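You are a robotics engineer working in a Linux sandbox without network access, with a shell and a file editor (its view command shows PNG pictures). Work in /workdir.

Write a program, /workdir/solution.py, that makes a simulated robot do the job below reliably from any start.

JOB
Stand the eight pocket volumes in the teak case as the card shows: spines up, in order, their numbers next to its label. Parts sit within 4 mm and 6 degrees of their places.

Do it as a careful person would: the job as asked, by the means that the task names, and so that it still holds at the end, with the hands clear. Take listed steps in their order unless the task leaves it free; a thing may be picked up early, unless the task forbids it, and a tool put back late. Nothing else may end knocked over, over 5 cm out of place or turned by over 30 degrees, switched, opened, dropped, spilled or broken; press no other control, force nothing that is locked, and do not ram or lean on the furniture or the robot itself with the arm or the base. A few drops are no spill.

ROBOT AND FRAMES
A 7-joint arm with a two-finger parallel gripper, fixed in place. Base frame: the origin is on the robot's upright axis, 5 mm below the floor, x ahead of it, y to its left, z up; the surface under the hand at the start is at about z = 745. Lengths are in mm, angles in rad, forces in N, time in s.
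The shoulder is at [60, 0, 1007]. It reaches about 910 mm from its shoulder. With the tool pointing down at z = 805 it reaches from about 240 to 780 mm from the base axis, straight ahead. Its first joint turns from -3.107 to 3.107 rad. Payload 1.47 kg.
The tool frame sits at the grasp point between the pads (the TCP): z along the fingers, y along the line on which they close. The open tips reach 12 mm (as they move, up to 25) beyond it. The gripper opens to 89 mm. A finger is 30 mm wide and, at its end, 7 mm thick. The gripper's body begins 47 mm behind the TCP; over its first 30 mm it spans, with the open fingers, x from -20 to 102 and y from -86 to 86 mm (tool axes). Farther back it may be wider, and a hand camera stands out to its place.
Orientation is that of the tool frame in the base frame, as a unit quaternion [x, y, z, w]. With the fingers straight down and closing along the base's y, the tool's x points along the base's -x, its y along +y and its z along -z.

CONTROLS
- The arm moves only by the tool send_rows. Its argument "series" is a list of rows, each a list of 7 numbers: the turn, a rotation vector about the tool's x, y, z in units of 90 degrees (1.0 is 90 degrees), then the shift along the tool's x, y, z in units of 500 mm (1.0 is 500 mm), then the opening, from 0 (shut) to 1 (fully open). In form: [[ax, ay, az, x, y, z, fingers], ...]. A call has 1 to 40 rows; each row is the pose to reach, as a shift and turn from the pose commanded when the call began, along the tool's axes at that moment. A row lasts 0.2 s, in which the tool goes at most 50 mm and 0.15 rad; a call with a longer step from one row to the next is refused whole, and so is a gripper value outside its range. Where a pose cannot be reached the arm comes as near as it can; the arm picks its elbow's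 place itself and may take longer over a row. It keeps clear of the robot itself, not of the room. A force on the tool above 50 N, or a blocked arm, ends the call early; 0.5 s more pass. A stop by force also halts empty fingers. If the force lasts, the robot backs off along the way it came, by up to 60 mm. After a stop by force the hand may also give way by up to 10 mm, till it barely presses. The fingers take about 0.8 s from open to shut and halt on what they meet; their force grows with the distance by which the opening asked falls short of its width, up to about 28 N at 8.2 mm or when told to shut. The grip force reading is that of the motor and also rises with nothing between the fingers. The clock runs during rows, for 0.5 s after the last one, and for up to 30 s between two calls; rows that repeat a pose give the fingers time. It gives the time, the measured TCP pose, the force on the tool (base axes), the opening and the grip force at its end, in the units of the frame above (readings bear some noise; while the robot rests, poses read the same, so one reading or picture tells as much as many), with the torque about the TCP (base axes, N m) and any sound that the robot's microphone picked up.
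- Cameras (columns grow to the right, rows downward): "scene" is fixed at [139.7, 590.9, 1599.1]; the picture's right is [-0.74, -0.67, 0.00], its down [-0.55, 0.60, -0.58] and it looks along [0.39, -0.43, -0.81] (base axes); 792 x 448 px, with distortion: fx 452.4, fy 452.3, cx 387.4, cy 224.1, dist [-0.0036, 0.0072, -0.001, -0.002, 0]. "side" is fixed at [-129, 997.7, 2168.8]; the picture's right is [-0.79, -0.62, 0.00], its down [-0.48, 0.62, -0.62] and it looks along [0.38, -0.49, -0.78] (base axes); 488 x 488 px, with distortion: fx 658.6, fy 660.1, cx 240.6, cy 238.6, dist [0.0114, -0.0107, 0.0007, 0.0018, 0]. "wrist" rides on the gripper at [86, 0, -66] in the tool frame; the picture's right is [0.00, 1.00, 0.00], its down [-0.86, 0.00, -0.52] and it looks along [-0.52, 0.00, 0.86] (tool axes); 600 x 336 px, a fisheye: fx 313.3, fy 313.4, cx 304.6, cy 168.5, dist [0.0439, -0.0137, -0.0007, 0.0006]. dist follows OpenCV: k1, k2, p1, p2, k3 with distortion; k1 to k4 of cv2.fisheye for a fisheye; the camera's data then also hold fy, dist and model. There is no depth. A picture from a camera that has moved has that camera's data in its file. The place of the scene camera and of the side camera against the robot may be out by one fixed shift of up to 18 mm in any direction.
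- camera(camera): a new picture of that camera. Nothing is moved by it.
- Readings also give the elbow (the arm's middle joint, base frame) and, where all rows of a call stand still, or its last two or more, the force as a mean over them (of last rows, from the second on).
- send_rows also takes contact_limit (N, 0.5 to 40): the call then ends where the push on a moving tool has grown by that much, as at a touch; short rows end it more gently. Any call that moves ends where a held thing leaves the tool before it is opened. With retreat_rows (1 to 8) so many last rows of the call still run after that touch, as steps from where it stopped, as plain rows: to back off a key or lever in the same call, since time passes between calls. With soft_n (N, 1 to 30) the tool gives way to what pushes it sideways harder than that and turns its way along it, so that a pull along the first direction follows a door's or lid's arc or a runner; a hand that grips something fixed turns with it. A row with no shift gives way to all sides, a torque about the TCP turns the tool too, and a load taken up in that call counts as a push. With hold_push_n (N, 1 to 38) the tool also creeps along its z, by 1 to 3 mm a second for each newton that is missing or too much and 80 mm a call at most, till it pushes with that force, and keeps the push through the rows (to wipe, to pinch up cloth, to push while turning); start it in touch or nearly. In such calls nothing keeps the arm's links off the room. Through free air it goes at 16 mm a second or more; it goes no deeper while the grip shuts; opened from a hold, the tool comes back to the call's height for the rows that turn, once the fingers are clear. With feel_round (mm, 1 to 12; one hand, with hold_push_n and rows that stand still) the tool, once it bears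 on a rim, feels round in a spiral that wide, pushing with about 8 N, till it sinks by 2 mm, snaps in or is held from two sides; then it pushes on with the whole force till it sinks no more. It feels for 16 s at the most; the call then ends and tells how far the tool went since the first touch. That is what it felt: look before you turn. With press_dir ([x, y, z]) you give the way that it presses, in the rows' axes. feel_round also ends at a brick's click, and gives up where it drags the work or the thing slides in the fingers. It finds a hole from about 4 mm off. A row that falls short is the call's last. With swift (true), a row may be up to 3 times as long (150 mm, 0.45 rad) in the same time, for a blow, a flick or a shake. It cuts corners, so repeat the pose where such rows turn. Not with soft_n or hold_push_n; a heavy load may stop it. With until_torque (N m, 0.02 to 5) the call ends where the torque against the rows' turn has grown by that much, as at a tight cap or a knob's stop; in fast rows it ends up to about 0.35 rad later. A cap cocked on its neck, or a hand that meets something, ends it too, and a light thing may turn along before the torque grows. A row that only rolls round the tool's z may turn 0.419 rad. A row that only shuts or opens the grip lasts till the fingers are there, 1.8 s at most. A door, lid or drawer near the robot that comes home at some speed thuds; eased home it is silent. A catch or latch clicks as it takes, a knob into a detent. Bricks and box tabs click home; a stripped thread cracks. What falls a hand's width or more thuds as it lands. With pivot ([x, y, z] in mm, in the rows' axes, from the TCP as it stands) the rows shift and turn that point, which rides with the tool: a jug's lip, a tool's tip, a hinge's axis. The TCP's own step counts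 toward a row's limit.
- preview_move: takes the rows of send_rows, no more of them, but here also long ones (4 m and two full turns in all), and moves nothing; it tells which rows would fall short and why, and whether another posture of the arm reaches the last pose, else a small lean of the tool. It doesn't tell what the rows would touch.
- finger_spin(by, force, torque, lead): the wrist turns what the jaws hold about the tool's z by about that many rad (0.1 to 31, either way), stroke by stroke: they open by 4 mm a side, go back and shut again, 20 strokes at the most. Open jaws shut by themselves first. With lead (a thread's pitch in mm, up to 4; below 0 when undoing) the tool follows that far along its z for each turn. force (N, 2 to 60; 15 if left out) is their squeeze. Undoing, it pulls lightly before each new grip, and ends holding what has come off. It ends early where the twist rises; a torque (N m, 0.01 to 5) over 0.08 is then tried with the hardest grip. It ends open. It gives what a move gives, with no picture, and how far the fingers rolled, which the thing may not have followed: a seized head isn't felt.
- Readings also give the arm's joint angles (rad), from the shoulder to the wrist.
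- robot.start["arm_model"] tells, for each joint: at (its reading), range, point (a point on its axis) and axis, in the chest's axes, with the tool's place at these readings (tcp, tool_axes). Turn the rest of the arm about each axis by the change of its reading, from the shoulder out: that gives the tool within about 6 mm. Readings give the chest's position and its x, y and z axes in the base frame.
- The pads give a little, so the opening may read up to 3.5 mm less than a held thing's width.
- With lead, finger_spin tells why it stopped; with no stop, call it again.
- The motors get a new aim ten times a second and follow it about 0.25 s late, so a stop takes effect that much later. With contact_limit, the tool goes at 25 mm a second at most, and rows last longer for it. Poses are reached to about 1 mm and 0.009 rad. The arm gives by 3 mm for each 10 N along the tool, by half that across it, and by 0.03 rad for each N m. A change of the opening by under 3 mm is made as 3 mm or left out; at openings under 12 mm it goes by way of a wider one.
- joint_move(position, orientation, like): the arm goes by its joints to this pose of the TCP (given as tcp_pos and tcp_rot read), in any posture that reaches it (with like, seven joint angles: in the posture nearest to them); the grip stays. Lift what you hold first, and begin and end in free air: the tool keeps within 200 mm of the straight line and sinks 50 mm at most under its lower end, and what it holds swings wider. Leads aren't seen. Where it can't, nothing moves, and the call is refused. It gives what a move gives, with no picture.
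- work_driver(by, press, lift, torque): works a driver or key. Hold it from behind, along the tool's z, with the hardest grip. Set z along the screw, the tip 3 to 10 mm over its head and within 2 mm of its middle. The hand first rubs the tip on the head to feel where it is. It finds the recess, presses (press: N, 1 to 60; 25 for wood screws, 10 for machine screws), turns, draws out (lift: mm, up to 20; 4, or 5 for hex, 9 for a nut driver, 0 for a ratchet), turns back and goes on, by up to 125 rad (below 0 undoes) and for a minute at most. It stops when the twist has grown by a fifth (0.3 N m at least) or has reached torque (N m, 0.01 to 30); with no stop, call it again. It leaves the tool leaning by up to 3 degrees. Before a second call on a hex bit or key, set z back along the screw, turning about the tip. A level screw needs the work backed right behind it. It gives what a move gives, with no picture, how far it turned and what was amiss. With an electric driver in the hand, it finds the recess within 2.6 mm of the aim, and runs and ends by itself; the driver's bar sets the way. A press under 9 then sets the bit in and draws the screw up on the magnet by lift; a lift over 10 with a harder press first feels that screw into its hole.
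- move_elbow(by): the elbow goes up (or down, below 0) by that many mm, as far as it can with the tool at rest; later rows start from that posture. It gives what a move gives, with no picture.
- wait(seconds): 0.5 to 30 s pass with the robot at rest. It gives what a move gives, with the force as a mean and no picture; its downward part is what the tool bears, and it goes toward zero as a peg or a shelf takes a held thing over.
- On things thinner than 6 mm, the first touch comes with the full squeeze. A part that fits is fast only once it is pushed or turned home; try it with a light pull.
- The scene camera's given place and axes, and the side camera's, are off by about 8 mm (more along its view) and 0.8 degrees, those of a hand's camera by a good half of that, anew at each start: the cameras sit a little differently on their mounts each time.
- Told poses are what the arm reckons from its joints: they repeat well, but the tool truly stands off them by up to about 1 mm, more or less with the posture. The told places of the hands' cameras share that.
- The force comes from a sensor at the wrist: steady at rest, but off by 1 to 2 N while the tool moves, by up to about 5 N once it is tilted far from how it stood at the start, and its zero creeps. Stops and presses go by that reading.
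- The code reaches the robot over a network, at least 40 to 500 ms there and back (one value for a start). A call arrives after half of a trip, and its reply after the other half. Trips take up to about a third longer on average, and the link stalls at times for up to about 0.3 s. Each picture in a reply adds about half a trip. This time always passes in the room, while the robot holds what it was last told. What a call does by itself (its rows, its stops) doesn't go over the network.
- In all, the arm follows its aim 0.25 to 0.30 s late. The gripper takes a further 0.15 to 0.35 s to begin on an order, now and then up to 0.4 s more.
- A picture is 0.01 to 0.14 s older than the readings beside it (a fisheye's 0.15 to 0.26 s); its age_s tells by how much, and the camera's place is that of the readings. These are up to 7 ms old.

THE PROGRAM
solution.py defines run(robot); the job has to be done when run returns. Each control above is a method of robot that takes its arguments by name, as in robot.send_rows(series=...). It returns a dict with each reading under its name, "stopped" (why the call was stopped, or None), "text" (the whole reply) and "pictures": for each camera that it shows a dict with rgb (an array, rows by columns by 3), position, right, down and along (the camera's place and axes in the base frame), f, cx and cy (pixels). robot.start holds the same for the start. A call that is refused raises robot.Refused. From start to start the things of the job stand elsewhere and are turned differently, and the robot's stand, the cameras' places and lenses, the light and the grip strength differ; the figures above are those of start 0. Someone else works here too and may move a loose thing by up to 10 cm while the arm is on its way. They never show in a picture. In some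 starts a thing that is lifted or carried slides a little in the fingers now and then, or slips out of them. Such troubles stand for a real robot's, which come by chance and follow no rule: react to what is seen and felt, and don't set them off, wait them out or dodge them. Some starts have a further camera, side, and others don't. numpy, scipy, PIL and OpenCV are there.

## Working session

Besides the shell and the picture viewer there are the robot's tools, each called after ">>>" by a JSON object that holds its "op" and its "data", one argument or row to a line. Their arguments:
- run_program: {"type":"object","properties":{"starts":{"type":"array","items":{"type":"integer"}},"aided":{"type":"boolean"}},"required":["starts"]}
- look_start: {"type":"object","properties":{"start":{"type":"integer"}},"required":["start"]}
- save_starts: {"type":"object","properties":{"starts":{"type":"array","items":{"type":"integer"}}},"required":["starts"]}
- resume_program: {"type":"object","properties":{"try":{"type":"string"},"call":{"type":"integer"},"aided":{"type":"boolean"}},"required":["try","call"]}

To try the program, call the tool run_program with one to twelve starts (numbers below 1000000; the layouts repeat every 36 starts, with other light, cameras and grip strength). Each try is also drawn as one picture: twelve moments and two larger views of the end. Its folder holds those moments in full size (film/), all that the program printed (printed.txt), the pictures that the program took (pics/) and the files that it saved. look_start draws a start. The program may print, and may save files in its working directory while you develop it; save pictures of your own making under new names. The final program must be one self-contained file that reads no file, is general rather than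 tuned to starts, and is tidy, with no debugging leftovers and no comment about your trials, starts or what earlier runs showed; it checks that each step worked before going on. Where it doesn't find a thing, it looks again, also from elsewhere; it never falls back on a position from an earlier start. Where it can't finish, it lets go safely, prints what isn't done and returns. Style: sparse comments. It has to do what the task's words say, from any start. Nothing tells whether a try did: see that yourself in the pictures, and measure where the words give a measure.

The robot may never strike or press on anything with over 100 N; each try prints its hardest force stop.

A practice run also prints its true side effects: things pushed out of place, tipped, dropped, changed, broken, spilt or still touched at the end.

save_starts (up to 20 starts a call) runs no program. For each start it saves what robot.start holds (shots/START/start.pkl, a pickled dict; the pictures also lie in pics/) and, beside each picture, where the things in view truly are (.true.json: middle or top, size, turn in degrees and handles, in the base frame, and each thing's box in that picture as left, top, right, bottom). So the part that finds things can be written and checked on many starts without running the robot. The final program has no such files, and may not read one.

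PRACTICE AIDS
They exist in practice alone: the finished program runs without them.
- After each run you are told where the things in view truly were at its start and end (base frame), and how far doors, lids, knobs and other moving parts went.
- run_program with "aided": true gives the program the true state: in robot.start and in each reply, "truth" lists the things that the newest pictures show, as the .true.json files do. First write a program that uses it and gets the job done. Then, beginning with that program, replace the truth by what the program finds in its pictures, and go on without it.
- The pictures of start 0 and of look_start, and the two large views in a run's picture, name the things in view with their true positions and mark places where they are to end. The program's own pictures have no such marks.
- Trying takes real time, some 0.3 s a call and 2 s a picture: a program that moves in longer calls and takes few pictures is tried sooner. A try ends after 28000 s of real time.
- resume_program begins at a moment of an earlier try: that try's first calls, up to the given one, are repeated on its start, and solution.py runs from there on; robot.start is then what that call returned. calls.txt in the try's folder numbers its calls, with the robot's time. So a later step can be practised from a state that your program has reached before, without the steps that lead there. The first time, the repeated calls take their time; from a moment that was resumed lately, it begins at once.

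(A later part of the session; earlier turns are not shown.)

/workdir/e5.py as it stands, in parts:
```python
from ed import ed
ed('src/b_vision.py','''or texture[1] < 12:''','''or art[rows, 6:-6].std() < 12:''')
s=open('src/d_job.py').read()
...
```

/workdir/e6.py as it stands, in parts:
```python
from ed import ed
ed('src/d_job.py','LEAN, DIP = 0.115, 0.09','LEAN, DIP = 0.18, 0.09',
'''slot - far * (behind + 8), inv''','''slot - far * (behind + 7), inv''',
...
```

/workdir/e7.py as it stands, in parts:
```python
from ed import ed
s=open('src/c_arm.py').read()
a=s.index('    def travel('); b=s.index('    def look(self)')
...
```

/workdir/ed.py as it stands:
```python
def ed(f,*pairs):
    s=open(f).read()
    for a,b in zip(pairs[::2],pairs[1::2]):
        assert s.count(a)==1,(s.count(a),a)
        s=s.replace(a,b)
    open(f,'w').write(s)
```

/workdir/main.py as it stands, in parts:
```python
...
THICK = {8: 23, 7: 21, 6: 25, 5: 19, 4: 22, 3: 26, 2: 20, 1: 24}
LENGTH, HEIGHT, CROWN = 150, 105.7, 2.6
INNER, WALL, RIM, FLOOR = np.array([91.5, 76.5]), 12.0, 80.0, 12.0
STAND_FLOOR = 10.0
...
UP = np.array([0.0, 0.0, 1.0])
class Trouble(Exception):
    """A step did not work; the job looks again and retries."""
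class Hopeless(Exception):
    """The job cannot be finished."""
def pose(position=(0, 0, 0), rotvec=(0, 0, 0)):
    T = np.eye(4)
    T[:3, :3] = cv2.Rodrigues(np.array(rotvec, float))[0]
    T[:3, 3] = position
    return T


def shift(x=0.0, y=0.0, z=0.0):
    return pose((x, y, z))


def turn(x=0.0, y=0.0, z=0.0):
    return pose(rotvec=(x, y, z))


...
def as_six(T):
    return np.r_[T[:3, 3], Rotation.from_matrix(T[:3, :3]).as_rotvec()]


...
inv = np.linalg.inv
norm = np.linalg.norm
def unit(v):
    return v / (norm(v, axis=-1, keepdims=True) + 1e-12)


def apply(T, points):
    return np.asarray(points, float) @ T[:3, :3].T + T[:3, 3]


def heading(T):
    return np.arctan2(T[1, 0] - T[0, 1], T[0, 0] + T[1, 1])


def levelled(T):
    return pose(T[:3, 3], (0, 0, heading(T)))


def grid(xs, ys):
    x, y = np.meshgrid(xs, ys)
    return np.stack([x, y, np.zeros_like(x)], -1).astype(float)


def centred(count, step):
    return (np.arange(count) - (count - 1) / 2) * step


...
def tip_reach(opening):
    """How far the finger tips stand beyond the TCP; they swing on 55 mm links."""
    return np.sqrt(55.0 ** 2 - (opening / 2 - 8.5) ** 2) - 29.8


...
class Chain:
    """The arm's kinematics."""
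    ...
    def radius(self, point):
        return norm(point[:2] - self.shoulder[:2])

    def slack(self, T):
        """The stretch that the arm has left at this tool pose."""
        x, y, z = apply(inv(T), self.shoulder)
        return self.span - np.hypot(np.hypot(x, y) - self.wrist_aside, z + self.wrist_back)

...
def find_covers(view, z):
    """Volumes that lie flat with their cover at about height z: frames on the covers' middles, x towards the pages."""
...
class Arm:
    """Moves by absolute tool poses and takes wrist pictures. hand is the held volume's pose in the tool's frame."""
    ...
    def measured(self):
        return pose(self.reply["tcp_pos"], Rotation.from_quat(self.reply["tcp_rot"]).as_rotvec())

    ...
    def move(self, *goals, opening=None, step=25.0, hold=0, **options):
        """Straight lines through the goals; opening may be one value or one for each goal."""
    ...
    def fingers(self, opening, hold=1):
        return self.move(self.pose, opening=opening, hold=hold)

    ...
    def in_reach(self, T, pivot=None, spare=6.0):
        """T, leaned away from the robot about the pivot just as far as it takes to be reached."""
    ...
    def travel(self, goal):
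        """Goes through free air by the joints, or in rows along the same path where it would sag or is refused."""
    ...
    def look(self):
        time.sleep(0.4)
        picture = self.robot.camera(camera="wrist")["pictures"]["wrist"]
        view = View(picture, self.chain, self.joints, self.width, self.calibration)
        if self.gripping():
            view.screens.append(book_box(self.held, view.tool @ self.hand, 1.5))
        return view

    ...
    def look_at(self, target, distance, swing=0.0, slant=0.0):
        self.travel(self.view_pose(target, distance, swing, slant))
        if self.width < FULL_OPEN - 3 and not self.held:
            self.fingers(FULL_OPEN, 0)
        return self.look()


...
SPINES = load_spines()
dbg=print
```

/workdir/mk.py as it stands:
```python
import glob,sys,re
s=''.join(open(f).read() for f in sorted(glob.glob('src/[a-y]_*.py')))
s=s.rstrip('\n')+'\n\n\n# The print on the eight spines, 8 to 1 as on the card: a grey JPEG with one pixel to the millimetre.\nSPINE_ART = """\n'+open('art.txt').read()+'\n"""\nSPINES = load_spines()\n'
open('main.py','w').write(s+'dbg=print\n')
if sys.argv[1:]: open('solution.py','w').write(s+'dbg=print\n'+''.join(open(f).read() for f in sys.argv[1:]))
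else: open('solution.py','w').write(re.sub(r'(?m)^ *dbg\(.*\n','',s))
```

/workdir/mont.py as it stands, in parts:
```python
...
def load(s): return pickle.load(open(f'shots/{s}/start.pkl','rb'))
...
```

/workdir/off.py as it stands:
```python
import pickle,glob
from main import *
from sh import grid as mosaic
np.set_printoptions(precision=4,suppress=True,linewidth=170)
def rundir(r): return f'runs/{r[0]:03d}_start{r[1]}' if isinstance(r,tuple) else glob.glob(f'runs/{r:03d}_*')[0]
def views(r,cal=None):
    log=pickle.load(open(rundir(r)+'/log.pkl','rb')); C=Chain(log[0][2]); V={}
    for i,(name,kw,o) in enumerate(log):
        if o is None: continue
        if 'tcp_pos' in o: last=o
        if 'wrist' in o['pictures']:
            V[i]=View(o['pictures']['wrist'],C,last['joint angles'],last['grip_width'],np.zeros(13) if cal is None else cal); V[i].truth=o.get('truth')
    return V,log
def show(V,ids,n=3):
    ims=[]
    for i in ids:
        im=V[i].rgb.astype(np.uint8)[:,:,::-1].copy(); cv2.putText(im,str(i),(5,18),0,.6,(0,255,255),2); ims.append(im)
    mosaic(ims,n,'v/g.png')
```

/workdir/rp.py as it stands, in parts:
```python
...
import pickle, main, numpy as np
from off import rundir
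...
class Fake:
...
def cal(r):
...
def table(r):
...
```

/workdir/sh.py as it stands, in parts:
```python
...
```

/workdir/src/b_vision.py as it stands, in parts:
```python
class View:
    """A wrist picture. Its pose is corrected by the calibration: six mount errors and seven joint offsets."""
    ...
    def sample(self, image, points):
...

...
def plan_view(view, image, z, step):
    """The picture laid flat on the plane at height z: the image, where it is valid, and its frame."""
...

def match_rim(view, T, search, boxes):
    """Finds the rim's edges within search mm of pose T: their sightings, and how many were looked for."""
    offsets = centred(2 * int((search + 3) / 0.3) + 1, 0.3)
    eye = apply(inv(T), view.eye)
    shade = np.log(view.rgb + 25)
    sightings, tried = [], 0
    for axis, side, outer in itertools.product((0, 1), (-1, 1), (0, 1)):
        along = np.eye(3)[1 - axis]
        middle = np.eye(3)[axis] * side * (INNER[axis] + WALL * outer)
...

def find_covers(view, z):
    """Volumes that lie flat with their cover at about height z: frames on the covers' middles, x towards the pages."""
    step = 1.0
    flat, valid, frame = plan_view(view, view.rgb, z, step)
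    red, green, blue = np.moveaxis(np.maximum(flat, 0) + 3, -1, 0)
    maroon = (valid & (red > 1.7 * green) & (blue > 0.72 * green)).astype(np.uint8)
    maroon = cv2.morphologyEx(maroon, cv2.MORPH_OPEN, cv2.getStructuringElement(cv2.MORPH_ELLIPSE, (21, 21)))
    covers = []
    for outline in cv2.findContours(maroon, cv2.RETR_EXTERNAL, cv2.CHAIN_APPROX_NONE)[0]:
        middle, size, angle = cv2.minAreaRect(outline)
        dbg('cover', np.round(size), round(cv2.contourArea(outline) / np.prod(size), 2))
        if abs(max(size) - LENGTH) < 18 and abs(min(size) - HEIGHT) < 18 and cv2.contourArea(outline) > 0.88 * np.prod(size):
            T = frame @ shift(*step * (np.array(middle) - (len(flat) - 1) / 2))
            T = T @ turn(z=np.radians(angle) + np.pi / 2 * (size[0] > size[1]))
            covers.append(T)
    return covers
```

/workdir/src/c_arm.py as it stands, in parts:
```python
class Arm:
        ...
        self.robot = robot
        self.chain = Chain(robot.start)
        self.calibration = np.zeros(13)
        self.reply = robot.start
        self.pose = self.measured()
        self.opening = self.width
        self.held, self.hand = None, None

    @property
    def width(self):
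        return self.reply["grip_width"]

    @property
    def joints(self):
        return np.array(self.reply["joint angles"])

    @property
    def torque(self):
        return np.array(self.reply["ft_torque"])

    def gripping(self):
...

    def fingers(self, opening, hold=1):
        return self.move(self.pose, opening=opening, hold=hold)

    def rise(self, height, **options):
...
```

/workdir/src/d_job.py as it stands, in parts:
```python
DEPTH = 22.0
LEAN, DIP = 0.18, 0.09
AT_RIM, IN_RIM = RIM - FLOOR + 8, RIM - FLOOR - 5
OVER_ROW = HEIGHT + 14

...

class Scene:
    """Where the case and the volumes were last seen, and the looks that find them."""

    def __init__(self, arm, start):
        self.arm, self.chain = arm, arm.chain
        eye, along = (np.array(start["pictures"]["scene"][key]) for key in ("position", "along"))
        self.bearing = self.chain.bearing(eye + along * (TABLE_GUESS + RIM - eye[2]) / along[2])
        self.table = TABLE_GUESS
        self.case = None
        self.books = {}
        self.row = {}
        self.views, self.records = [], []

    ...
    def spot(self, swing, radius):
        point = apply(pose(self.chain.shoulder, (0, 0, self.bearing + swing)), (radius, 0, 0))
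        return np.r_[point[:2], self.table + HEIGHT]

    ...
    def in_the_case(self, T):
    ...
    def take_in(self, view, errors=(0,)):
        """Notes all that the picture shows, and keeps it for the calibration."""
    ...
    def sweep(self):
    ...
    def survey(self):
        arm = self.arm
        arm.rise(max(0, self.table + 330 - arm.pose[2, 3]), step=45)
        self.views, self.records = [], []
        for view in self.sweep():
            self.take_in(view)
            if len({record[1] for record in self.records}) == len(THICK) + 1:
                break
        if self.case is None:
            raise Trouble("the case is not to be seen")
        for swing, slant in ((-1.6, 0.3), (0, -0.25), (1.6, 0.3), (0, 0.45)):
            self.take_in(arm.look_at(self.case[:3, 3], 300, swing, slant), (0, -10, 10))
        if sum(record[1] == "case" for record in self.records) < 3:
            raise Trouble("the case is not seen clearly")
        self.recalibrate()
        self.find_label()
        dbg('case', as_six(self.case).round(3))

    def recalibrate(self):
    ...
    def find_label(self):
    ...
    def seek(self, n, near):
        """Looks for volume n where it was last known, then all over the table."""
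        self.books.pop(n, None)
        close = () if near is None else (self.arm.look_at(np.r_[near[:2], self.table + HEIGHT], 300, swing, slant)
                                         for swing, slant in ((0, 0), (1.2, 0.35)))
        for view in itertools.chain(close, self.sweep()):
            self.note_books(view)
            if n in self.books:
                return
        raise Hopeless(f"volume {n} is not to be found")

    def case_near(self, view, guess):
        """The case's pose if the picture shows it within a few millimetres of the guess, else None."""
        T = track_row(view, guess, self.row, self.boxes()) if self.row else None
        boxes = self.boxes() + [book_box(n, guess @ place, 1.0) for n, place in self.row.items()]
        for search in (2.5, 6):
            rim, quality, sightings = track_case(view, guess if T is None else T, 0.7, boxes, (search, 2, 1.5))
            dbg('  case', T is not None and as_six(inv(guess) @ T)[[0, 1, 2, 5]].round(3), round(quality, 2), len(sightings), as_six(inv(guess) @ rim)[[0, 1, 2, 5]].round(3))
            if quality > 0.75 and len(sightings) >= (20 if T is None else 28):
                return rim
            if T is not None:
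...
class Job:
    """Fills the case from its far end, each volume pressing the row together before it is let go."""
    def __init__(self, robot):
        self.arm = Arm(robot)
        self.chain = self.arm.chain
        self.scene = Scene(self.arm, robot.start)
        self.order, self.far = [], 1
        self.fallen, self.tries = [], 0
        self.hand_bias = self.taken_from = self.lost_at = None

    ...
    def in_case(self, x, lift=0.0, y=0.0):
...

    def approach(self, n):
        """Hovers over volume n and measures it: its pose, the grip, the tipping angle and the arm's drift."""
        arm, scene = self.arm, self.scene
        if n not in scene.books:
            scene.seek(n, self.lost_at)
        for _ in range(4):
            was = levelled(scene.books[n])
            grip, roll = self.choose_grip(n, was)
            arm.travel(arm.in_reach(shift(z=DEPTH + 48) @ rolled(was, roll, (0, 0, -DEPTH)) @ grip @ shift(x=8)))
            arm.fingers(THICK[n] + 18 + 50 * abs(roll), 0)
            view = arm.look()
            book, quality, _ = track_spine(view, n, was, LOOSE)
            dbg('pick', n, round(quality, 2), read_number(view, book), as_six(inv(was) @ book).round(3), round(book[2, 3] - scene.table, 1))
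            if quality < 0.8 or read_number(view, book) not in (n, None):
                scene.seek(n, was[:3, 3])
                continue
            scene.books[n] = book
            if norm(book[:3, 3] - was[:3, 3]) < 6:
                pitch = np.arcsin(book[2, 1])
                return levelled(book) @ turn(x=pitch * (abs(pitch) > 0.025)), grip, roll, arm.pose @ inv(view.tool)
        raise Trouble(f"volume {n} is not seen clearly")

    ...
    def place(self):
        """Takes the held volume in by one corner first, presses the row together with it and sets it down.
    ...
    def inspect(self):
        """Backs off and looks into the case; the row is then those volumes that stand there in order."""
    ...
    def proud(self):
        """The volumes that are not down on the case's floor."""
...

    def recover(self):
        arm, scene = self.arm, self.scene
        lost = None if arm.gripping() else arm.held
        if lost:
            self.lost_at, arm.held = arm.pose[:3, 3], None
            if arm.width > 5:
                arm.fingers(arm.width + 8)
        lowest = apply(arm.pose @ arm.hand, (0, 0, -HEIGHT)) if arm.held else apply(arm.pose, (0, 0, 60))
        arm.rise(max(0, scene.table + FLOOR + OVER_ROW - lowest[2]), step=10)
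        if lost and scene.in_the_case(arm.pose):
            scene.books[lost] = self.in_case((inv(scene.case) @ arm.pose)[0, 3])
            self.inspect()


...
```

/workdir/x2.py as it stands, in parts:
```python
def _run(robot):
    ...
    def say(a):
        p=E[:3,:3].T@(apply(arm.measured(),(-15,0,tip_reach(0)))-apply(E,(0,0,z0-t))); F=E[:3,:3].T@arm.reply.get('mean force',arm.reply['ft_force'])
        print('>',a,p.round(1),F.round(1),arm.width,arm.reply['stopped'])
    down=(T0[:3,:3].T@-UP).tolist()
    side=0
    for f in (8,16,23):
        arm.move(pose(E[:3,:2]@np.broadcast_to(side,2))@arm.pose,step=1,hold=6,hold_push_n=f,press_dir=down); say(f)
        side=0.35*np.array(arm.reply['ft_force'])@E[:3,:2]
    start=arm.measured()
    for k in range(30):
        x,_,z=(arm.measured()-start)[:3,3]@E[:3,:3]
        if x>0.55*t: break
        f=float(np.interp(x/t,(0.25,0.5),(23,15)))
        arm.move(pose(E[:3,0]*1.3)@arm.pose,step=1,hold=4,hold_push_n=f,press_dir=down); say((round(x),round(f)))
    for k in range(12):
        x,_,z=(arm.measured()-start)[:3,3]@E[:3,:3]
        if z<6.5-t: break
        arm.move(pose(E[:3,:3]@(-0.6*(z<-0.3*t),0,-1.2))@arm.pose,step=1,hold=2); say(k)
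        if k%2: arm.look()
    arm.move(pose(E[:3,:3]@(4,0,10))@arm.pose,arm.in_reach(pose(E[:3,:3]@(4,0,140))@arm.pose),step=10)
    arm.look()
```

```bash
cd /workdir && grep -vE '^#' runs/025_*/out.txt | cut -c1-100 | tail -n +15
```

```text
> (6, 23) [ 1.6  0.8 25.2] [-3.4 -1.2 23.1] 0.0 None
> (8, 22) [ 5.1  0.7 25. ] [-0.4 -0.9 22.5] 0.0 None
> (11, 18) [11.9  0.8 22.1] [ 4.2 -1.3 18.1] 0.0 None
> 0 [11.   0.6 22.4] [ 4.9 -1.7 19. ] 0.0 None
> 1 [10.6  0.6 22.6] [ 5.2 -1.9 20.1] 0.0 None
> 2 [ 9.   0.7 23.5] [ 3.9 -1.7 21. ] 0.0 None
> 3 [ 9.   0.7 23.6] [ 4.1 -2.6 22.4] 0.0 None
> 4 [ 6.4  0.7 24.5] [ 2.  -2.4 23.8] 0.0 None
> 5 [ 6.   0.6 24.6] [ 2.  -2.1 25. ] 0.0 None
> 6 [ 4.6  0.6 24.7] [ 0.5 -1.9 25.8] 0.0 None
> 7 [ 5.2  0.7 24.6] [ 1.4 -1.9 26.7] 0.0 None
> 8 [ 3.8  0.8 25.1] [-0.4 -1.6 27.3] 0.0 None
> 9 [ 2.5  0.9 25.3] [-1.8 -2.2 28.4] 0.0 None
> 10 [ 2.6  0.8 25.2] [-1.5 -2.2 29.4] 0.0 None
> 11 [ 1.5  1.1 25.5] [-2.5 -2.3 30. ] 0.0 stopped in row 4: the arm was blocked; the commanded pose
```

```bash
cd /workdir && python3 - <<'EOF'
s=open('x2.py').read()
a=s.index('    for k in range(30)'); b=s.index('    arm.move(pose(E[:3,:3]@(4,0,10))')
s=s[:a]+'''    for k in range(30):
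        x,_,z=(arm.measured()-start)[:3,3]@E[:3,:3]
        if z<-0.45*t: break
        f=float(np.interp(x/t,(0.25,0.6),(23,13)))
        arm.move(pose(E[:3,0]*1.3)@arm.pose,step=1,hold=4,hold_push_n=f,press_dir=down); say((round(x),round(f)))
    arm.look()
    arm.move(arm.pose,step=1,hold=4,hold_push_n=5,press_dir=down); say(0)
    arm.look()
'''+s[b:]
open('x2.py','w').write(s)
EOF
python3 mk.py dbg.py x2.py
```

```text
(no output)
```

>>> {"op": "resume_program", "data": {
  "try": "019_start11",
  "call": 9
}}

```text
start 11: the program ran to its end; ended at 76 s after 25 calls; force stops 0; side effects: none; picture: runs/026_start11/film.png
truly, at the start (base frame, mm): teak book case middle [313.0, 411.0, 781.0], turned 63.0 degrees; pocket volume middle [30.0, 749.0, 754.0], turned 143.0 degrees; pocket volume middle [135.0, 618.0, 802.0], turned 128.0 degrees; pocket volume middle [168.0, 575.0, 802.0], turned -52.0 degrees; pocket volume middle [201.0, 532.0, 802.0], turned -52.0 degrees; pocket volume middle [486.0, 295.0, 802.0], turned -60.0 degrees; pocket volume middle [513.0, 248.0, 802.0], turned 120.0 degrees; pocket volume middle [540.0, 202.0, 802.0], turned -60.0 degrees; pocket volume middle [566.0, 155.0, 802.0], turned -60.0 degrees; sorting stand middle [152.0, 596.0, 760.0], turned -52.0 degrees
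truly, at the end (base frame, mm): teak book case middle [313.0, 411.0, 781.0], turned 63.0 degrees; pocket volume middle [4.0, 815.0, 754.0], turned 111.0 degrees; pocket volume middle [135.0, 618.0, 802.0], turned 128.0 degrees; pocket volume middle [168.0, 575.0, 802.0], turned -52.0 degrees; pocket volume middle [201.0, 532.0, 802.0], turned -52.0 degrees; pocket volume middle [486.0, 295.0, 802.0], turned -60.0 degrees; pocket volume middle [513.0, 248.0, 802.0], turned 120.0 degrees; pocket volume middle [540.0, 202.0, 802.0], turned -60.0 degrees; pocket volume middle [566.0, 155.0, 802.0], turned -60.0 degrees; sorting stand middle [152.0, 596.0, 760.0], turned -52.0 degrees; blue guide board middle [-60.0, 989.0, 794.0], turned -45.0 degrees; green guide board middle [-38.0, 1010.0, 794.0], turned -45.0 degrees; white guide board middle [-17.0, 1031.0, 794.0], turned -45.0 degrees; slotted stand middle [-95.0, 1066.0, 752.0], turned -45.0 degrees; brass drawer rod middle [-325.0, 950.0, 763.0], turned -45.0 degrees; rod cradle middle [-311.0, 936.0, 754.0], turned -45.0 degrees
```

```bash
cd /workdir && grep -vE '^#' runs/026_*/out.txt | cut -c1-100 | tail -n +15; python3 -c "
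from off import *
V,log=views(26); show(V,list(V)[-3:],3)"
```

```text
> (6, 23) [ 1.6  0.8 25.2] [-3.4 -1.2 23.1] 0.0 None
> (8, 22) [ 4.8  0.7 25. ] [-0.6 -1.2 22.4] 0.0 None
> (11, 18) [10.2  0.8 22.9] [ 4.  -1.6 19.3] 0.0 None
> (16, 13) [16.1 -0.9  4. ] [ 1.1 -0.1  4. ] 0.0 None
> 0 [16.1 -1.   4. ] [ 0.8 -0.3  4.8] 0.0 None
```

View /workdir/v/g.png

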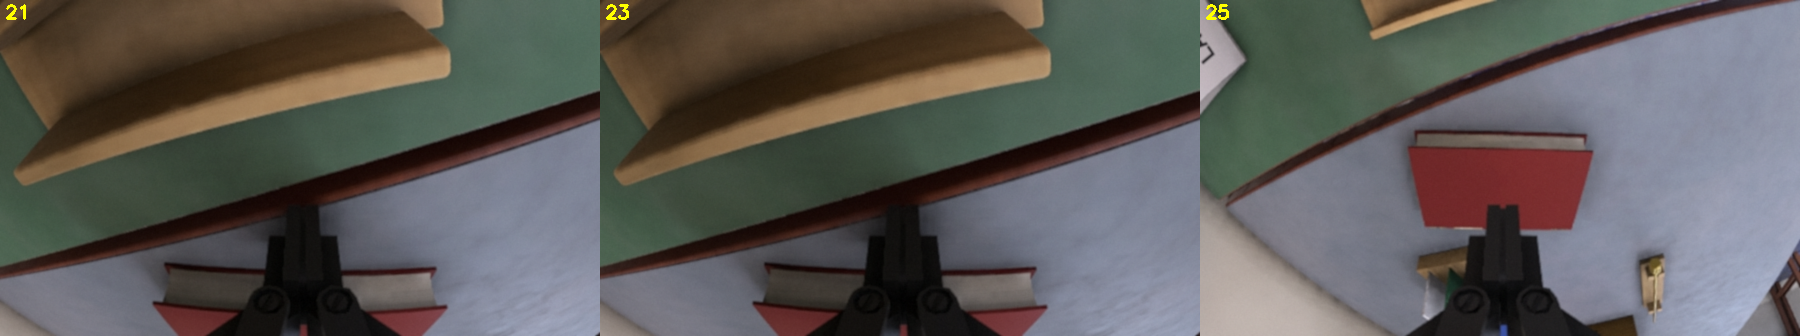

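```bash
cd /workdir && cat > x2.py <<'EOF'

def _run(robot):
    arm=Arm(robot)
    def arrived(reply,goal):
        arm.reply=reply; arm.pose=arm.measured() if reply['stopped'] else goal
        return not reply['stopped']
    arm.arrived=arrived
    t=26; d=5; lam=0.17
    C=pose((4,809,767),(0,0,np.radians(-66.6)))
    for flick in ((12,-2),(18,-4),(24,-5),(32,-6)):
        E=C@shift(x=51.5)
        T0=arm.in_reach(E@shift(-d,0,-25)@turn(y=lam)@turn(x=np.pi)@shift(15,0,-tip_reach(0)),apply(E,(-d,0,-25)),6)
        def at(x,z): return pose(E[:3,:3]@(x+d,0,z+25))@T0
        arm.travel(arm.in_reach(at(-d,150))); arm.fingers(0)
        arm.move(at(-d,12),step=10)
        arm.move(at(-d,-5),step=2,contact_limit=3)
        z0=(arm.measured()-at(-d,0))[2,3]; print('touch',z0)
        def say(a):
            p=E[:3,:3].T@(apply(arm.measured(),(-15,0,tip_reach(0)))-apply(E,(0,0,z0-t))); F=E[:3,:3].T@arm.reply.get('mean force',arm.reply['ft_force'])
            print('>',a,p.round(1),F.round(1),arm.reply['stopped'])
        down=(T0[:3,:3].T@-UP).tolist()
        side=0
        for f in (8,16,23):
            arm.move(pose(E[:3,:2]@np.broadcast_to(side,2))@arm.pose,step=1,hold=6,hold_push_n=f,press_dir=down)
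            side=0.35*np.array(arm.reply['ft_force'])@E[:3,:2]
        start=arm.measured()
        for k in range(30):
            x,_,z=(arm.measured()-start)[:3,3]@E[:3,:3]
            if x>3.5: break
            arm.move(pose(E[:3,0]*1.3)@arm.pose,step=1,hold=4,hold_push_n=23,press_dir=down)
        say(k)
        arm.move(pose(E[:3,:3]@(flick[0],0,flick[1]))@arm.pose,step=45,hold=5); say(flick)
        arm.look()
        arm.move(pose(E[:3,:3]@(0,0,15))@arm.pose,arm.in_reach(pose(E[:3,:3]@(4,0,150))@arm.pose),step=8)
        v=arm.look_at(C[:3,3],280,0,0.2)
        cs=find_covers(v,767)
        if not cs: break
        C=cs[0]@turn(z=np.pi*(cs[0][:3,0]@C[:3,0]<0))@shift(x=1.3); print(C[:2,3].round(1),np.degrees(heading(C)).round(1))
EOF
python3 mk.py dbg.py x2.py
```

```text
(no output)
```

>>> {"op": "resume_program", "data": {
  "try": "019_start11",
  "call": 9
}}

```text
start 11: the program ran to its end; ended at 117 s after 40 calls; force stops 1, the hardest at 97 N; side effects: none; picture: runs/027_start11/film.png
truly, at the start (base frame, mm): teak book case middle [313.0, 411.0, 781.0], turned 63.0 degrees; pocket volume middle [30.0, 749.0, 754.0], turned 143.0 degrees; pocket volume middle [135.0, 618.0, 802.0], turned 128.0 degrees; pocket volume middle [168.0, 575.0, 802.0], turned -52.0 degrees; pocket volume middle [201.0, 532.0, 802.0], turned -52.0 degrees; pocket volume middle [486.0, 295.0, 802.0], turned -60.0 degrees; pocket volume middle [513.0, 248.0, 802.0], turned 120.0 degrees; pocket volume middle [540.0, 202.0, 802.0], turned -60.0 degrees; pocket volume middle [566.0, 155.0, 802.0], turned -60.0 degrees; sorting stand middle [152.0, 596.0, 760.0], turned -52.0 degrees
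truly, at the end (base frame, mm): teak book case middle [313.0, 411.0, 781.0], turned 63.0 degrees; pocket volume middle [26.0, 765.0, 792.0], turned -70.0 degrees; pocket volume middle [135.0, 618.0, 802.0], turned 128.0 degrees; pocket volume middle [168.0, 575.0, 802.0], turned -52.0 degrees; pocket volume middle [201.0, 532.0, 802.0], turned -52.0 degrees; pocket volume middle [486.0, 295.0, 802.0], turned -60.0 degrees; pocket volume middle [513.0, 248.0, 802.0], turned 120.0 degrees; pocket volume middle [540.0, 202.0, 802.0], turned -60.0 degrees; pocket volume middle [566.0, 155.0, 802.0], turned -60.0 degrees; blue guide board middle [-60.0, 989.0, 794.0], turned -45.0 degrees; green guide board middle [-38.0, 1010.0, 794.0], turned -45.0 degrees; white guide board middle [-17.0, 1031.0, 794.0], turned -45.0 degrees; sorting stand middle [152.0, 596.0, 760.0], turned -52.0 degrees; slotted stand middle [-95.0, 1066.0, 752.0], turned -45.0 degrees; brass drawer rod middle [-325.0, 950.0, 763.0], turned -45.0 degrees; pink guide board middle [-173.0, 1102.0, 794.0], turned -45.0 degrees
```

```bash
cd /workdir && grep -vE '^#' runs/027_*/out.txt | cut -c1-100
```

```text
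touch 0.35226134117021957
> 7 [-2.9  0.7 25.6] [-2.6 -1.  23.8] None
> (12, -2) [19.8  0.1  3.4] [ 4.2 -0.6 10.9] None
cover [144.  98.] 0.95
[  4.8 817.2] -70.3
touch -0.14773865882978043
> 7 [-6.9  1.4 26.2] [-2.2 -0.5 23.3] None
> (18, -4) [18.9  1.5  5.7] [ 6.6 -1.4 22.1] stopped in row 3: the force on the tool passed its limi
cover [22. 24.] 0.78
cover [30. 22.] 0.79
```

```bash
cd /workdir && python3 - <<'EOF'
s=open('x2.py').read()
a=s.index('        for k in range(30)'); b=s.index('        arm.look()\n')
s=s[:a]+'''        for k in range(50):
            x,_,z=(arm.measured()-start)[:3,3]@E[:3,:3]
            if z<-0.35*t: break
            goal=float(np.interp(x/t,(0.2,0.4,0.55,0.7),(23,16,12,low)))
            dx=(1.3 if x<4 else 0.8)*(f<goal+1)
            f=max(goal,f-3)
            down=(T0[:3,:3].T@E[:3,:3]@unit(np.array((-0.5*(x>0.6*t),0,-1)))).tolist()
            arm.move(pose(E[:3,0]*dx)@arm.pose,step=1,hold=3,hold_push_n=f,press_dir=down)
            if x>0.4*t: say((round(x),round(f)))
        for k in range(12):
            x,_,z=(arm.measured()-start)[:3,3]@E[:3,:3]
            if z<6-t or z>-0.2*t: break
            arm.move(pose(E[:3,:3]@(-1.2,0,-1.5))@arm.pose,step=1,hold=2); say(k)
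'''+s[b:]
s=s.replace("for flick in ((12,-2),(18,-4),(24,-5),(32,-6)):","for d,low in ((3,10),(5,11),(1.5,9)):")
open('x2.py','w').write(s)
EOF
python3 mk.py dbg.py x2.py
```

```text
(no output)
```

>>> {"op": "resume_program", "data": {
  "try": "019_start11",
  "call": 9
}}

```text
start 11: the program ran to its end; ended at 94 s after 36 calls; force stops 0; side effects: none; picture: runs/028_start11/film.png
truly, at the start (base frame, mm): teak book case middle [313.0, 411.0, 781.0], turned 63.0 degrees; pocket volume middle [30.0, 749.0, 754.0], turned 143.0 degrees; pocket volume middle [135.0, 618.0, 802.0], turned 128.0 degrees; pocket volume middle [168.0, 575.0, 802.0], turned -52.0 degrees; pocket volume middle [201.0, 532.0, 802.0], turned -52.0 degrees; pocket volume middle [486.0, 295.0, 802.0], turned -60.0 degrees; pocket volume middle [513.0, 248.0, 802.0], turned 120.0 degrees; pocket volume middle [540.0, 202.0, 802.0], turned -60.0 degrees; pocket volume middle [566.0, 155.0, 802.0], turned -60.0 degrees; sorting stand middle [152.0, 596.0, 760.0], turned -52.0 degrees
truly, at the end (base frame, mm): teak book case middle [313.0, 411.0, 781.0], turned 63.0 degrees; pocket volume middle [24.0, 761.0, 792.0], turned -67.0 degrees; pocket volume middle [135.0, 618.0, 802.0], turned 128.0 degrees; pocket volume middle [168.0, 575.0, 802.0], turned -52.0 degrees; pocket volume middle [201.0, 532.0, 802.0], turned -52.0 degrees; pocket volume middle [486.0, 295.0, 802.0], turned -60.0 degrees; pocket volume middle [513.0, 248.0, 802.0], turned 120.0 degrees; pocket volume middle [540.0, 202.0, 802.0], turned -60.0 degrees; pocket volume middle [566.0, 155.0, 802.0], turned -60.0 degrees; blue guide board middle [-60.0, 989.0, 794.0], turned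 -45.0 degrees; green guide board middle [-38.0, 1010.0, 794.0], turned -45.0 degrees; white guide board middle [-17.0, 1031.0, 794.0], turned -45.0 degrees; sorting stand middle [152.0, 596.0, 760.0], turned -52.0 degrees; slotted stand middle [-95.0, 1066.0, 752.0], turned -45.0 degrees; brass drawer rod middle [-325.0, 950.0, 763.0], turned -45.0 degrees; pink guide board middle [-173.0, 1102.0, 794.0], turned -45.0 degrees
```

```bash
cd /workdir && grep -vE '^#' runs/028_*/out.txt | cut -c1-100
```

```text
touch -0.047738658829757696
> (11, 15) [ 7.3  0.7 23.9] [ 0.2  0.3 15.8] None
> (12, 15) [10.2  0.7 22.6] [ 2.1 -0.  14.5] None
> (15, 12) [11.4  0.7 21.9] [ 1.5  0.1 12.4] None
> (16, 11) [11.7  0.7 21.8] [ 1.9  0.2 11.6] None
> (16, 11) [12.7  0.8 21.4] [ 2.4 -0.1 11.1] None
> (17, 11) [16.3  0.7 18.3] [3.9 0.3 9.7] None
> (20, 10) [17.4 -1.1  9.4] [1.9 0.5 4. ] None
> 0 [16.2 -1.6  7.9] [0.6 0.5 1. ] None
> 1 [14.6 -1.7  6.2] [0.1 0.1 0.1] None
> 2 [13.7 -1.5  4.8] [-0.   0.2  0.2] None
cover [24. 25.] 0.76
cover [30. 25.] 0.81
```

```bash
cd /workdir && cp src_bak2/b_vision.py src/b_vision.py && python3 - <<'EOF'
from ed import ed
ed('src/b_vision.py','''def match_rim(view''','''def find_covers(view, z):
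    """The volumes that lie flat with a cover at about height z: frames on their fore-edges, x pointing outward."""
    step = 2.0
    flat, valid, frame = plan_view(view, view.rgb, z, step)
    red, green, blue = np.moveaxis(np.maximum(flat, 0) + 3, -1, 0)
    maroon = (valid & (red > 1.6 * green) & (blue > 0.72 * green)).astype(np.uint8)
    maroon = cv2.morphologyEx(maroon, cv2.MORPH_OPEN, cv2.getStructuringElement(cv2.MORPH_ELLIPSE, (11, 11)))
    pattern = np.mean([art[::2, 8] + art[::2, -9] for art in SPINES.values()], axis=0)[5:-5]
    pattern = unit(pattern - pattern.mean())
    offsets = np.arange(43, 61, 0.5)
    covers = []
    for outline in cv2.findContours(maroon, cv2.RETR_EXTERNAL, cv2.CHAIN_APPROX_NONE)[0]:
        middle, size, angle = cv2.minAreaRect(outline)
        if norm(np.sort(size) - (HEIGHT - 5, LENGTH - 4)) > 16 or cv2.contourArea(outline) < 0.88 * np.prod(size):
            continue
        T = frame @ shift(*step * (np.array(middle) - (len(flat) - 1) / 2))
        ways = [T @ turn(z=np.radians(angle + 90 * (size[0] > size[1]) + half)) for half in (0, 180)]
        bands = [view.sample(view.rgb, apply(way, grid(offsets, centred(len(pattern), 1)))) for way in ways]
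        plain = np.argmin([np.max(np.array([pattern, pattern[::-1]]) @ band[..., 1]) for band in bands])
        redness = np.median(bands[plain][..., 0] - bands[plain][..., 1], axis=0)
        share = np.clip((redness - redness[-1]) / max(redness[0] - redness[-1], 1), 0, 1)
        covers.append(ways[plain] @ shift(x=offsets[0] + 0.5 * (share.sum() - 0.5)))
    return covers


def match_rim(view''')
EOF
python3 mk.py; python3 -c "
from off import *
E=pose((30,749,767),(0,0,np.radians(-66.6)))@shift(x=51.5)
for r in (15,16):
  V,log=views(r)
  for i in V:
    t=time.time()
    for T in find_covers(V[i],767): print(r,i,as_six(inv(E)@T)[[0,1,5]].round(2),round(time.time()-t,2))
import glob
for d in sorted(glob.glob('runs/013*')):
  V,log=views((13,int(d.split('start')[1])))
  print(d,[i for i in V if find_covers(V[i],765)])
"
```

```text
runs/013_start13 []
runs/013_start14 []
runs/013_start15 []
runs/013_start18 []
runs/013_start20 []
runs/013_start21 []
runs/013_start22 []
runs/013_start24 []
runs/013_start25 []
runs/013_start6 []
```

```bash
cd /workdir && sed -i 's/if norm(np.sort(size) - (HEIGHT - 5, LENGTH - 4)) > 16/if norm(step * np.sort(size) + 6 - (HEIGHT, LENGTH)) > 16/' src/b_vision.py && python3 mk.py; python3 -c "
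from off import *
E=pose((30,749,767),(0,0,np.radians(-66.6)))@shift(x=51.5)
for r in (15,16):
  V,log=views(r)
  for i in V:
    t=time.time()
    for T in find_covers(V[i],767): print(r,i,as_six(inv(E)@T)[[0,1,5]].round(2),round(time.time()-t,2))
import glob
o=[]
for d in sorted(glob.glob('runs/013*')):
  V,log=views((13,int(d.split('start')[1])))
  o.append([i for i in V if find_covers(V[i],765)])
print(o)
import pickle
for s in (11,47,83,119):
  st=pickle.load(open(f'shots/{s}/start.pkl','rb')); v=View(st['pictures']['wrist'],Chain(st),st['joint angles'],89,np.zeros(13)); print(s,[as_six(T).round(2) for T in find_covers(v,767)])
"
```

```text
15 5 [ 2.94 -2.   -0.03] 0.05
15 7 [ 6.65  4.69 -0.02] 0.05
15 9 [-2.59  1.23  0.03] 0.05
15 11 [ 0.82 -5.58  0.  ] 0.05
15 17 [ 3.3   4.4  -0.02] 0.05
16 2 [-3.13  1.67  0.02] 0.03
16 4 [-3.15  3.38  0.  ] 0.02
16 6 [-2.67 -0.65 -0.  ] 0.02
16 8 [-3.1   0.9   0.01] 0.02
16 10 [ 0.2   3.79 -0.01] 0.01
[[], [], [], [], [], [], [], [], [], []]
11 []
47 [array([ 19.65, 786.24, 767.  ,   0.  ,   0.  ,   1.96])]
83 []
119 []
```

```bash
cd /workdir && python3 -c "
from off import *
import rp
E=pose((30,749,767),(0,0,np.radians(-66.6)))
V,log=views(16)
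for i in (2,8):
  v=V[i]
  for name,T,o in (('fore',E,np.arange(43,58,1.)),('spine',E@turn(z=np.pi),np.arange(43,58,1.)),('e1',E@turn(z=np.pi/2),np.arange(68,83,1.)),('e2',E@turn(z=-np.pi/2),np.arange(68,83,1.))):
    b=v.sample(v.rgb,apply(T,grid(o,centred(60,1)))).mean(0)
    print(i,name,o[0],(b[:,0]-b[:,1]).astype(int),b[:,1].astype(int))
"
```

```text
2 fore 43.0 [ 66  66  66  61  49  30   9  -4 -10 -12 -12 -11 -11 -11 -11] [39 39 39 40 44 52 58 62 63 64 64 64 64 65 65]
2 spine 43.0 [67 68 66 62 52 40 32 28 23 17 10  3  0  0  0] [ 41  41  40  44  66  93 100  96  91  93  93  81  75  77  79]
2 e1 68.0 [60 59 55 42 23  7  0  0  0  0 -1 -1 -1 -1 -1] [31 31 32 34 36 38 41 42 43 45 47 49 51 53 54]
2 e2 68.0 [67 66 64 55 37 18  3 -1 -2 -2 -2 -2 -2 -2 -2] [ 46  46  47  52  70  90 102 104 105 106 107 108 109 111 112]
8 fore 43.0 [ 62  62  62  60  46  19  -3 -10 -11 -11 -11 -11 -11 -11 -12] [35 35 35 36 42 51 56 59 60 60 61 63 64 65 65]
8 spine 43.0 [70 70 69 62 47 35 24 11  2 -1 -1 -1 -1 -1 -1] [ 43  43  42  53  89 108 108 102  94  94  96  99 101 104 105]
8 e1 68.0 [67 65 54 30  8  0  0  0 -1 -1 -2 -2 -2 -2 -2] [36 37 40 47 51 54 56 58 62 66 69 71 73 75 76]
8 e2 68.0 [72 71 66 47 19  1 -3 -3 -3 -2 -3 -3 -3 -3 -3] [ 50  50  51  67  97 110 112 113 115 117 118 120 121 123 124]
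```

```bash
cd /workdir && python3 - <<'EOF'
from ed import ed
ed('src/b_vision.py','''        redness = np.median(bands[plain][..., 0] - bands[plain][..., 1], axis=0)
        share = np.clip((redness - redness[-1]) / max(redness[0] - redness[-1], 1), 0, 1)
        covers.append(ways[plain] @ shift(x=offsets[0] + 0.5 * (share.sum() - 0.5)))
''','''        redness = np.median((bands[plain] @ (1, -1, 0)).reshape(2, -1, len(offsets)), axis=1).T
        share = np.clip((redness - redness[-1]) / np.maximum(redness[0] - redness[-1], 1) * 2 - 0.5, 0, 1)
        edge = offsets[0] + 0.5 * (share.sum(0) - 0.5)
        covers.append(ways[plain] @ shift(x=edge.mean()) @ turn(z=2 * (edge[0] - edge[1]) / len(pattern)))
''')
ed('src/c_arm.py','''    @property
    def torque(self):
        return np.array(self.reply["ft_torque"])
''','''    @property
    def force(self):
        return np.array(self.reply["ft_force"])
''','''    def fingers(self''','''    def press(self, step, force, way=-UP):
        """Shifts the tool by step while it pushes with this force."""
        self.move(pose(step) @ self.pose, step=2, hold=4, hold_push_n=float(force),
                  press_dir=(unit(way) @ self.pose[:3, :3]).tolist())
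        self.pose = self.measured()
        if self.reply["stopped"]:
            raise Trouble(f"a push failed ({self.reply['stopped']})")

    def let_up(self):
        self.move(shift(z=30) @ self.pose, step=6)
        self.pose = self.measured()

    def fingers(self''')
ed('src/d_job.py','OVER_ROW = HEIGHT + 14','OVER_ROW = HEIGHT + 24\nSTAND_ROOM = np.array([76, 65, 19])',
'''class Scene:''','''def fingertip(T):
    """The tool pointing down onto T, with the edge of its shut fingers that is far from the camera."""
    return T @ turn(x=np.pi) @ shift(15, 0, -tip_reach(0))


def count_inside(points, boxes):
    return sum(np.sum(np.all(np.abs(apply(inv(T), points)) < half, axis=-1)) for T, half in boxes)


class Scene:''',
'''        self.books = {}
        self.row = {}
''','''        self.books, self.homes, self.row = {}, {}, {}
        self.lost_at = None
''',
'''(0, 0, self.bearing + swing)), (radius''','''(0, 0, np.clip(self.bearing + swing, -1.95, 1.95))), (radius''',
'''        for view in self.sweep():
            self.take_in(view)
            if len({record[1] for record in self.records}) == len(THICK) + 1:
                break
''','''        lying = []
        for view in self.sweep():
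            self.take_in(view)
            lying = max(lying, find_covers(view, self.table + 22), key=len)
            if len({record[1] for record in self.records}) + len(lying) > len(THICK) and self.case is not None:
                break
        self.lost_at = lying[0][:3, 3] if lying else None
''',
'''        self.find_label()
''','''        self.find_label()
        self.homes = {n: levelled(T) for n, T in self.books.items()}
''',
'''        """Looks for volume n where it was last known, then all over the table."""''',
'''        """Looks for volume n where it was last known, then all over the table; gives its fore-edge if it lies flat."""''',
'''            if n in self.books:
                return
        raise Hopeless(f"volume {n} is not to be found")
''','''            if n in self.books:
                return None
            for guess in find_covers(view, self.table + THICK[n]):
                middle = apply(guess, (-HEIGHT / 2, 0, 0))
                for edge in find_covers(self.arm.look_at(middle, 270, 0, 0.03), middle[2]):
                    if norm(apply(edge, (-HEIGHT / 2, 0, 0)) - middle) < 30:
                        return edge
        raise Hopeless(f"volume {n} is not to be found")

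    def obstacles(self):
        stands = [(T @ shift(z=STAND_ROOM[2] - HEIGHT - STAND_FLOOR), STAND_ROOM) for T in self.homes.values()]
        return self.boxes() + stands + [(self.case @ shift(z=-RIM), np.r_[INNER + WALL, FLOOR + HEIGHT])]
''',
'''self.hand_bias = self.taken_from = self.lost_at = None''','''self.hand_bias = self.taken_from = None''',
'''    def approach(self, n):''','''    def way_to_room(self, edge):
        """The shortest slide of a lying volume that leaves room for the hand beyond its fore-edge."""
        boxes = self.scene.obstacles()
        hand = np.concatenate([(grid(np.arange(0, far, 8), centred(7, wide / 6)) + UP * up).reshape(-1, 3)
                               for far, wide, up in ((70, 30, -8), (35, LENGTH, -8), (165, 100, 60))])
        body = apply(edge, grid(np.linspace(-HEIGHT, 0, 9), centred(11, LENGTH / 10)) - 8 * UP)
        nearest = min(450, self.chain.radius(edge[:3, 3]))
        for slide in sorted(grid(centred(31, 8), centred(31, 8)).reshape(-1, 3) @ edge[:3, :3].T, key=norm):
            there = pose(slide) @ edge
            if (self.chain.radius(there[:3, 3]) >= nearest and not count_inside(apply(there, hand), boxes)
                    and self.chain.slack(fingertip(there @ turn(y=TIP_LEAN))) > -5
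                    and all(count_inside(body + part * slide, boxes) <= count_inside(body, boxes) for part in (0.5, 1))):
                return slide
        raise Hopeless("there is no room to stand a fallen volume up")

    def touch(self, tool):
        """Brings the shut fingers down on the cover that is expected at this tool pose."""
        arm = self.arm
        arm.travel(arm.in_reach(shift(z=150) @ tool))
        arm.fingers(0)
        if not arm.move(arm.in_reach(shift(z=8) @ tool, spare=1), step=5, contact_limit=6):
            raise Trouble("the hand met something over a fallen volume")
        if arm.move(shift(z=-12) @ tool, step=2, contact_limit=3):
            raise Trouble("the fingers missed a fallen volume")

    def drag(self, edge, slide):
        middle = apply(edge, (-HEIGHT / 2, 0, 0))
        tip = pose(middle, (0, 0, np.arctan2(slide[1], slide[0])))
        further = slide * (self.chain.radius(middle + slide) > self.chain.radius(middle))
        self.touch(pose(-further) @ self.arm.in_reach(pose(further) @ fingertip(tip), middle + further, 10))
        self.arm.press(0 * slide, 14)
        self.arm.press(slide + 5 * unit(slide), 14)

    def tip_up(self, n, edge):
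        """Presses on the cover at its fore-edge and draws it outward, so that the volume rolls onto that edge.

        The push eases as the volume rises; at the end it turns inward and lets the volume's foot slide.
        """
        arm, outward, thick = self.arm, edge[:3, 0], THICK[n]
        self.touch(arm.in_reach(fingertip(edge @ shift(x=-3.2) @ turn(y=TIP_LEAN)), edge[:3, 3]))
        for force in (8, 15, 21):
            arm.press(0.2 * arm.force * (1, 1, 0), force)
        start = arm.pose
        for _ in range(45):
            out, _, up = (arm.pose - start)[:3, 3] @ edge[:3, :3] / thick
            dbg('  tip', round(out, 2), round(up, 2), force, (arm.force @ edge[:3, :3]).round(1))
            if up < -0.35 or out > 1:
                break
            enough = np.interp(out, (0.2, 0.4, 0.55, 0.7), (21, 16, 12, 10))
            step = (1.3 if out < 0.15 else 0.8) * (force < enough + 1)
            force = max(enough, force - 3)
            arm.press(step * outward, force, -UP - 0.5 * outward * (out > 0.6))
        arm.move(pose(-(UP + 0.8 * outward) * np.clip(thick * (1 + up) - 6.5, 0, 8)) @ arm.pose, step=0.7)

    def locate(self, n, near):
        """Finds volume n, and stands it up if it has fallen flat."""
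        for _ in range(8):
            edge = self.scene.seek(n, near)
            if edge is None:
                return
            slide = self.way_to_room(edge)
            dbg('flat', as_six(edge).round(2), slide.round())
            near = self.scene.lost_at = edge[:3, 3] + slide
            if slide.any():
                self.drag(edge, slide)
            else:
                self.tip_up(n, edge)
            self.arm.let_up()
            self.clear_off()
        raise Hopeless(f"volume {n} does not stand up")

    def approach(self, n):''',
'scene.seek(n, self.lost_at)','self.locate(n, scene.lost_at)',
'scene.seek(n, was[:3, 3])','self.locate(n, was[:3, 3])',
'LEAN, DIP = 0.18, 0.09','LEAN, DIP, TIP_LEAN = 0.18, 0.09, 0.17')
s=open('src/d_job.py').read()
s=s[:s.index('    def recover(self):')]+'''    def clear_off(self):
        """Rises until the fingers, or what they hold, are above all the volumes."""
        arm = self.arm
        lowest = apply(arm.pose @ arm.hand, (0, 0, -HEIGHT)) if arm.held else apply(arm.pose, (0, 0, 50))
        heights = np.linspace(0, max(0, self.scene.table + FLOOR + OVER_ROW - lowest[2]), 5)[1:]
        arm.move(*(arm.in_reach(shift(z=z) @ arm.pose, lowest + z * UP, 3) for z in heights), step=10)

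    def recover(self):
        arm, scene = self.arm, self.scene
        lost = None if arm.gripping() else arm.held
        if lost:
            scene.lost_at, arm.held = arm.pose[:3, 3], None
            if arm.width > 5:
                arm.fingers(arm.width + 8)
        self.clear_off()
        if lost and scene.in_the_case(arm.pose):
            scene.books[lost] = self.in_case((inv(scene.case) @ arm.pose)[0, 3])
            self.inspect()

    def work(self):
        troubles, upset = 0, False
        for _ in range(70):
            try:
                if upset:
                    self.recover()
                upset = False
                if not self.step():
                    return
            except (Trouble, self.arm.robot.Refused) as trouble:
                print("Retrying:", trouble)
                troubles, upset = troubles + (1 if self.order else 4), True
                if troubles > 11:
                    break
        raise Hopeless("too many steps failed")

    def withdraw(self):
        """Sets a volume that is still held back where it was taken, and lifts the hand clear."""
        arm = self.arm
        if arm.gripping():
            self.clear_off()
            foot = apply(self.taken_from, (0, 0, -HEIGHT))
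            path = [arm.in_reach(shift(z=z) @ self.taken_from @ inv(arm.hand), foot + z * UP, 3)
                    for z in np.linspace(OVER_ROW + FLOOR, 0, 6)]
            arm.travel(path[0])
            arm.move(*path[1:], step=5, contact_limit=8)
            arm.fingers(arm.width + 10, 2)
        arm.held = None
        self.clear_off()
        arm.rise(40)


def run(robot):
    job = Job(robot)
    for stage in (job.work, job.withdraw):
        try:
            stage()
        except (Hopeless, Trouble, robot.Refused) as reason:
            print("Giving up:", reason)
    missing = [n for n in sorted(THICK) if n not in job.scene.row or n in job.proud()]
    print(f"Not done: volumes {missing} are not in place." if missing else "All eight volumes stand in the case.")
'''
open('src/d_job.py','w').write(s)
EOF
python3 mk.py dbg.py
```

```text
(no output)
```

>>> {"op": "run_program", "data": {
  "starts": [11,47]
}}

```text
start 11: the program ran to its end; ended at 1004 s after 411 calls; force stops 2, the hardest at 91 N; side effects: none; picture: runs/029_start11/film.png
truly, at the start (base frame, mm): teak book case middle [313.0, 411.0, 781.0], turned 63.0 degrees; pocket volume middle [30.0, 749.0, 754.0], turned 143.0 degrees; pocket volume middle [135.0, 618.0, 802.0], turned 128.0 degrees; pocket volume middle [168.0, 575.0, 802.0], turned -52.0 degrees; pocket volume middle [201.0, 532.0, 802.0], turned -52.0 degrees; pocket volume middle [486.0, 295.0, 802.0], turned -60.0 degrees; pocket volume middle [513.0, 248.0, 802.0], turned 120.0 degrees; pocket volume middle [540.0, 202.0, 802.0], turned -60.0 degrees; pocket volume middle [566.0, 155.0, 802.0], turned -60.0 degrees; sorting stand middle [152.0, 596.0, 760.0], turned -52.0 degrees
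truly, at the end (base frame, mm): teak book case middle [313.0, 411.0, 781.0], turned 63.0 degrees; pocket volume middle [-73.0, 829.0, 754.0], turned -72.0 degrees; pocket volume middle [135.0, 618.0, 802.0], turned 128.0 degrees; pocket volume middle [350.0, 481.0, 804.0], turned 63.0 degrees; pocket volume middle [201.0, 532.0, 802.0], turned -52.0 degrees; pocket volume middle [486.0, 295.0, 802.0], turned -60.0 degrees; pocket volume middle [340.0, 461.0, 804.0], turned 63.0 degrees; pocket volume middle [540.0, 202.0, 802.0], turned -60.0 degrees; pocket volume middle [566.0, 155.0, 802.0], turned -60.0 degrees; blue guide board middle [-60.0, 989.0, 794.0], turned -45.0 degrees; green guide board middle [-38.0, 1010.0, 794.0], turned -45.0 degrees; white guide board middle [-17.0, 1031.0, 794.0], turned -45.0 degrees; brass drawer rod middle [-325.0, 950.0, 763.0], turned -45.0 degrees; slotted stand middle [-95.0, 1066.0, 752.0], turned -45.0 degrees; rod cradle middle [-311.0, 936.0, 754.0], turned -45.0 degrees; pink guide board middle [-173.0, 1102.0, 794.0], turned -45.0 degrees

start 47: the program ran to its end; ended at 588 s after 249 calls; force stops 0; side effects: none; picture: runs/029_start47/film.png
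truly, at the start (base frame, mm): teak book case middle [313.0, 411.0, 781.0], turned 63.0 degrees; pocket volume middle [30.0, 749.0, 754.0], turned 143.0 degrees; pocket volume middle [135.0, 618.0, 802.0], turned 128.0 degrees; pocket volume middle [168.0, 575.0, 802.0], turned -52.0 degrees; pocket volume middle [201.0, 532.0, 802.0], turned -52.0 degrees; pocket volume middle [486.0, 295.0, 802.0], turned -60.0 degrees; pocket volume middle [513.0, 248.0, 802.0], turned 120.0 degrees; pocket volume middle [540.0, 202.0, 802.0], turned -60.0 degrees; pocket volume middle [566.0, 155.0, 802.0], turned -60.0 degrees; sorting stand middle [152.0, 596.0, 760.0], turned -52.0 degrees
truly, at the end (base frame, mm): teak book case middle [313.0, 411.0, 781.0], turned 63.0 degrees; pocket volume middle [328.0, 442.0, 804.0], turned 63.0 degrees; pocket volume middle [288.0, 362.0, 804.0], turned 63.0 degrees; pocket volume middle [351.0, 481.0, 804.0], turned 63.0 degrees; pocket volume middle [298.0, 383.0, 804.0], turned 63.0 degrees; pocket volume middle [308.0, 402.0, 804.0], turned 63.0 degrees; pocket volume middle [340.0, 462.0, 804.0], turned 63.0 degrees; pocket volume middle [276.0, 342.0, 804.0], turned 63.0 degrees; pocket volume middle [318.0, 420.0, 804.0], turned 63.0 degrees; sorting stand middle [152.0, 596.0, 760.0], turned -52.0 degrees; sorting stand middle [526.0, 225.0, 760.0], turned -60.0 degrees; picture card middle [480.0, 701.0, 873.0], turned -43.0 degrees
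```

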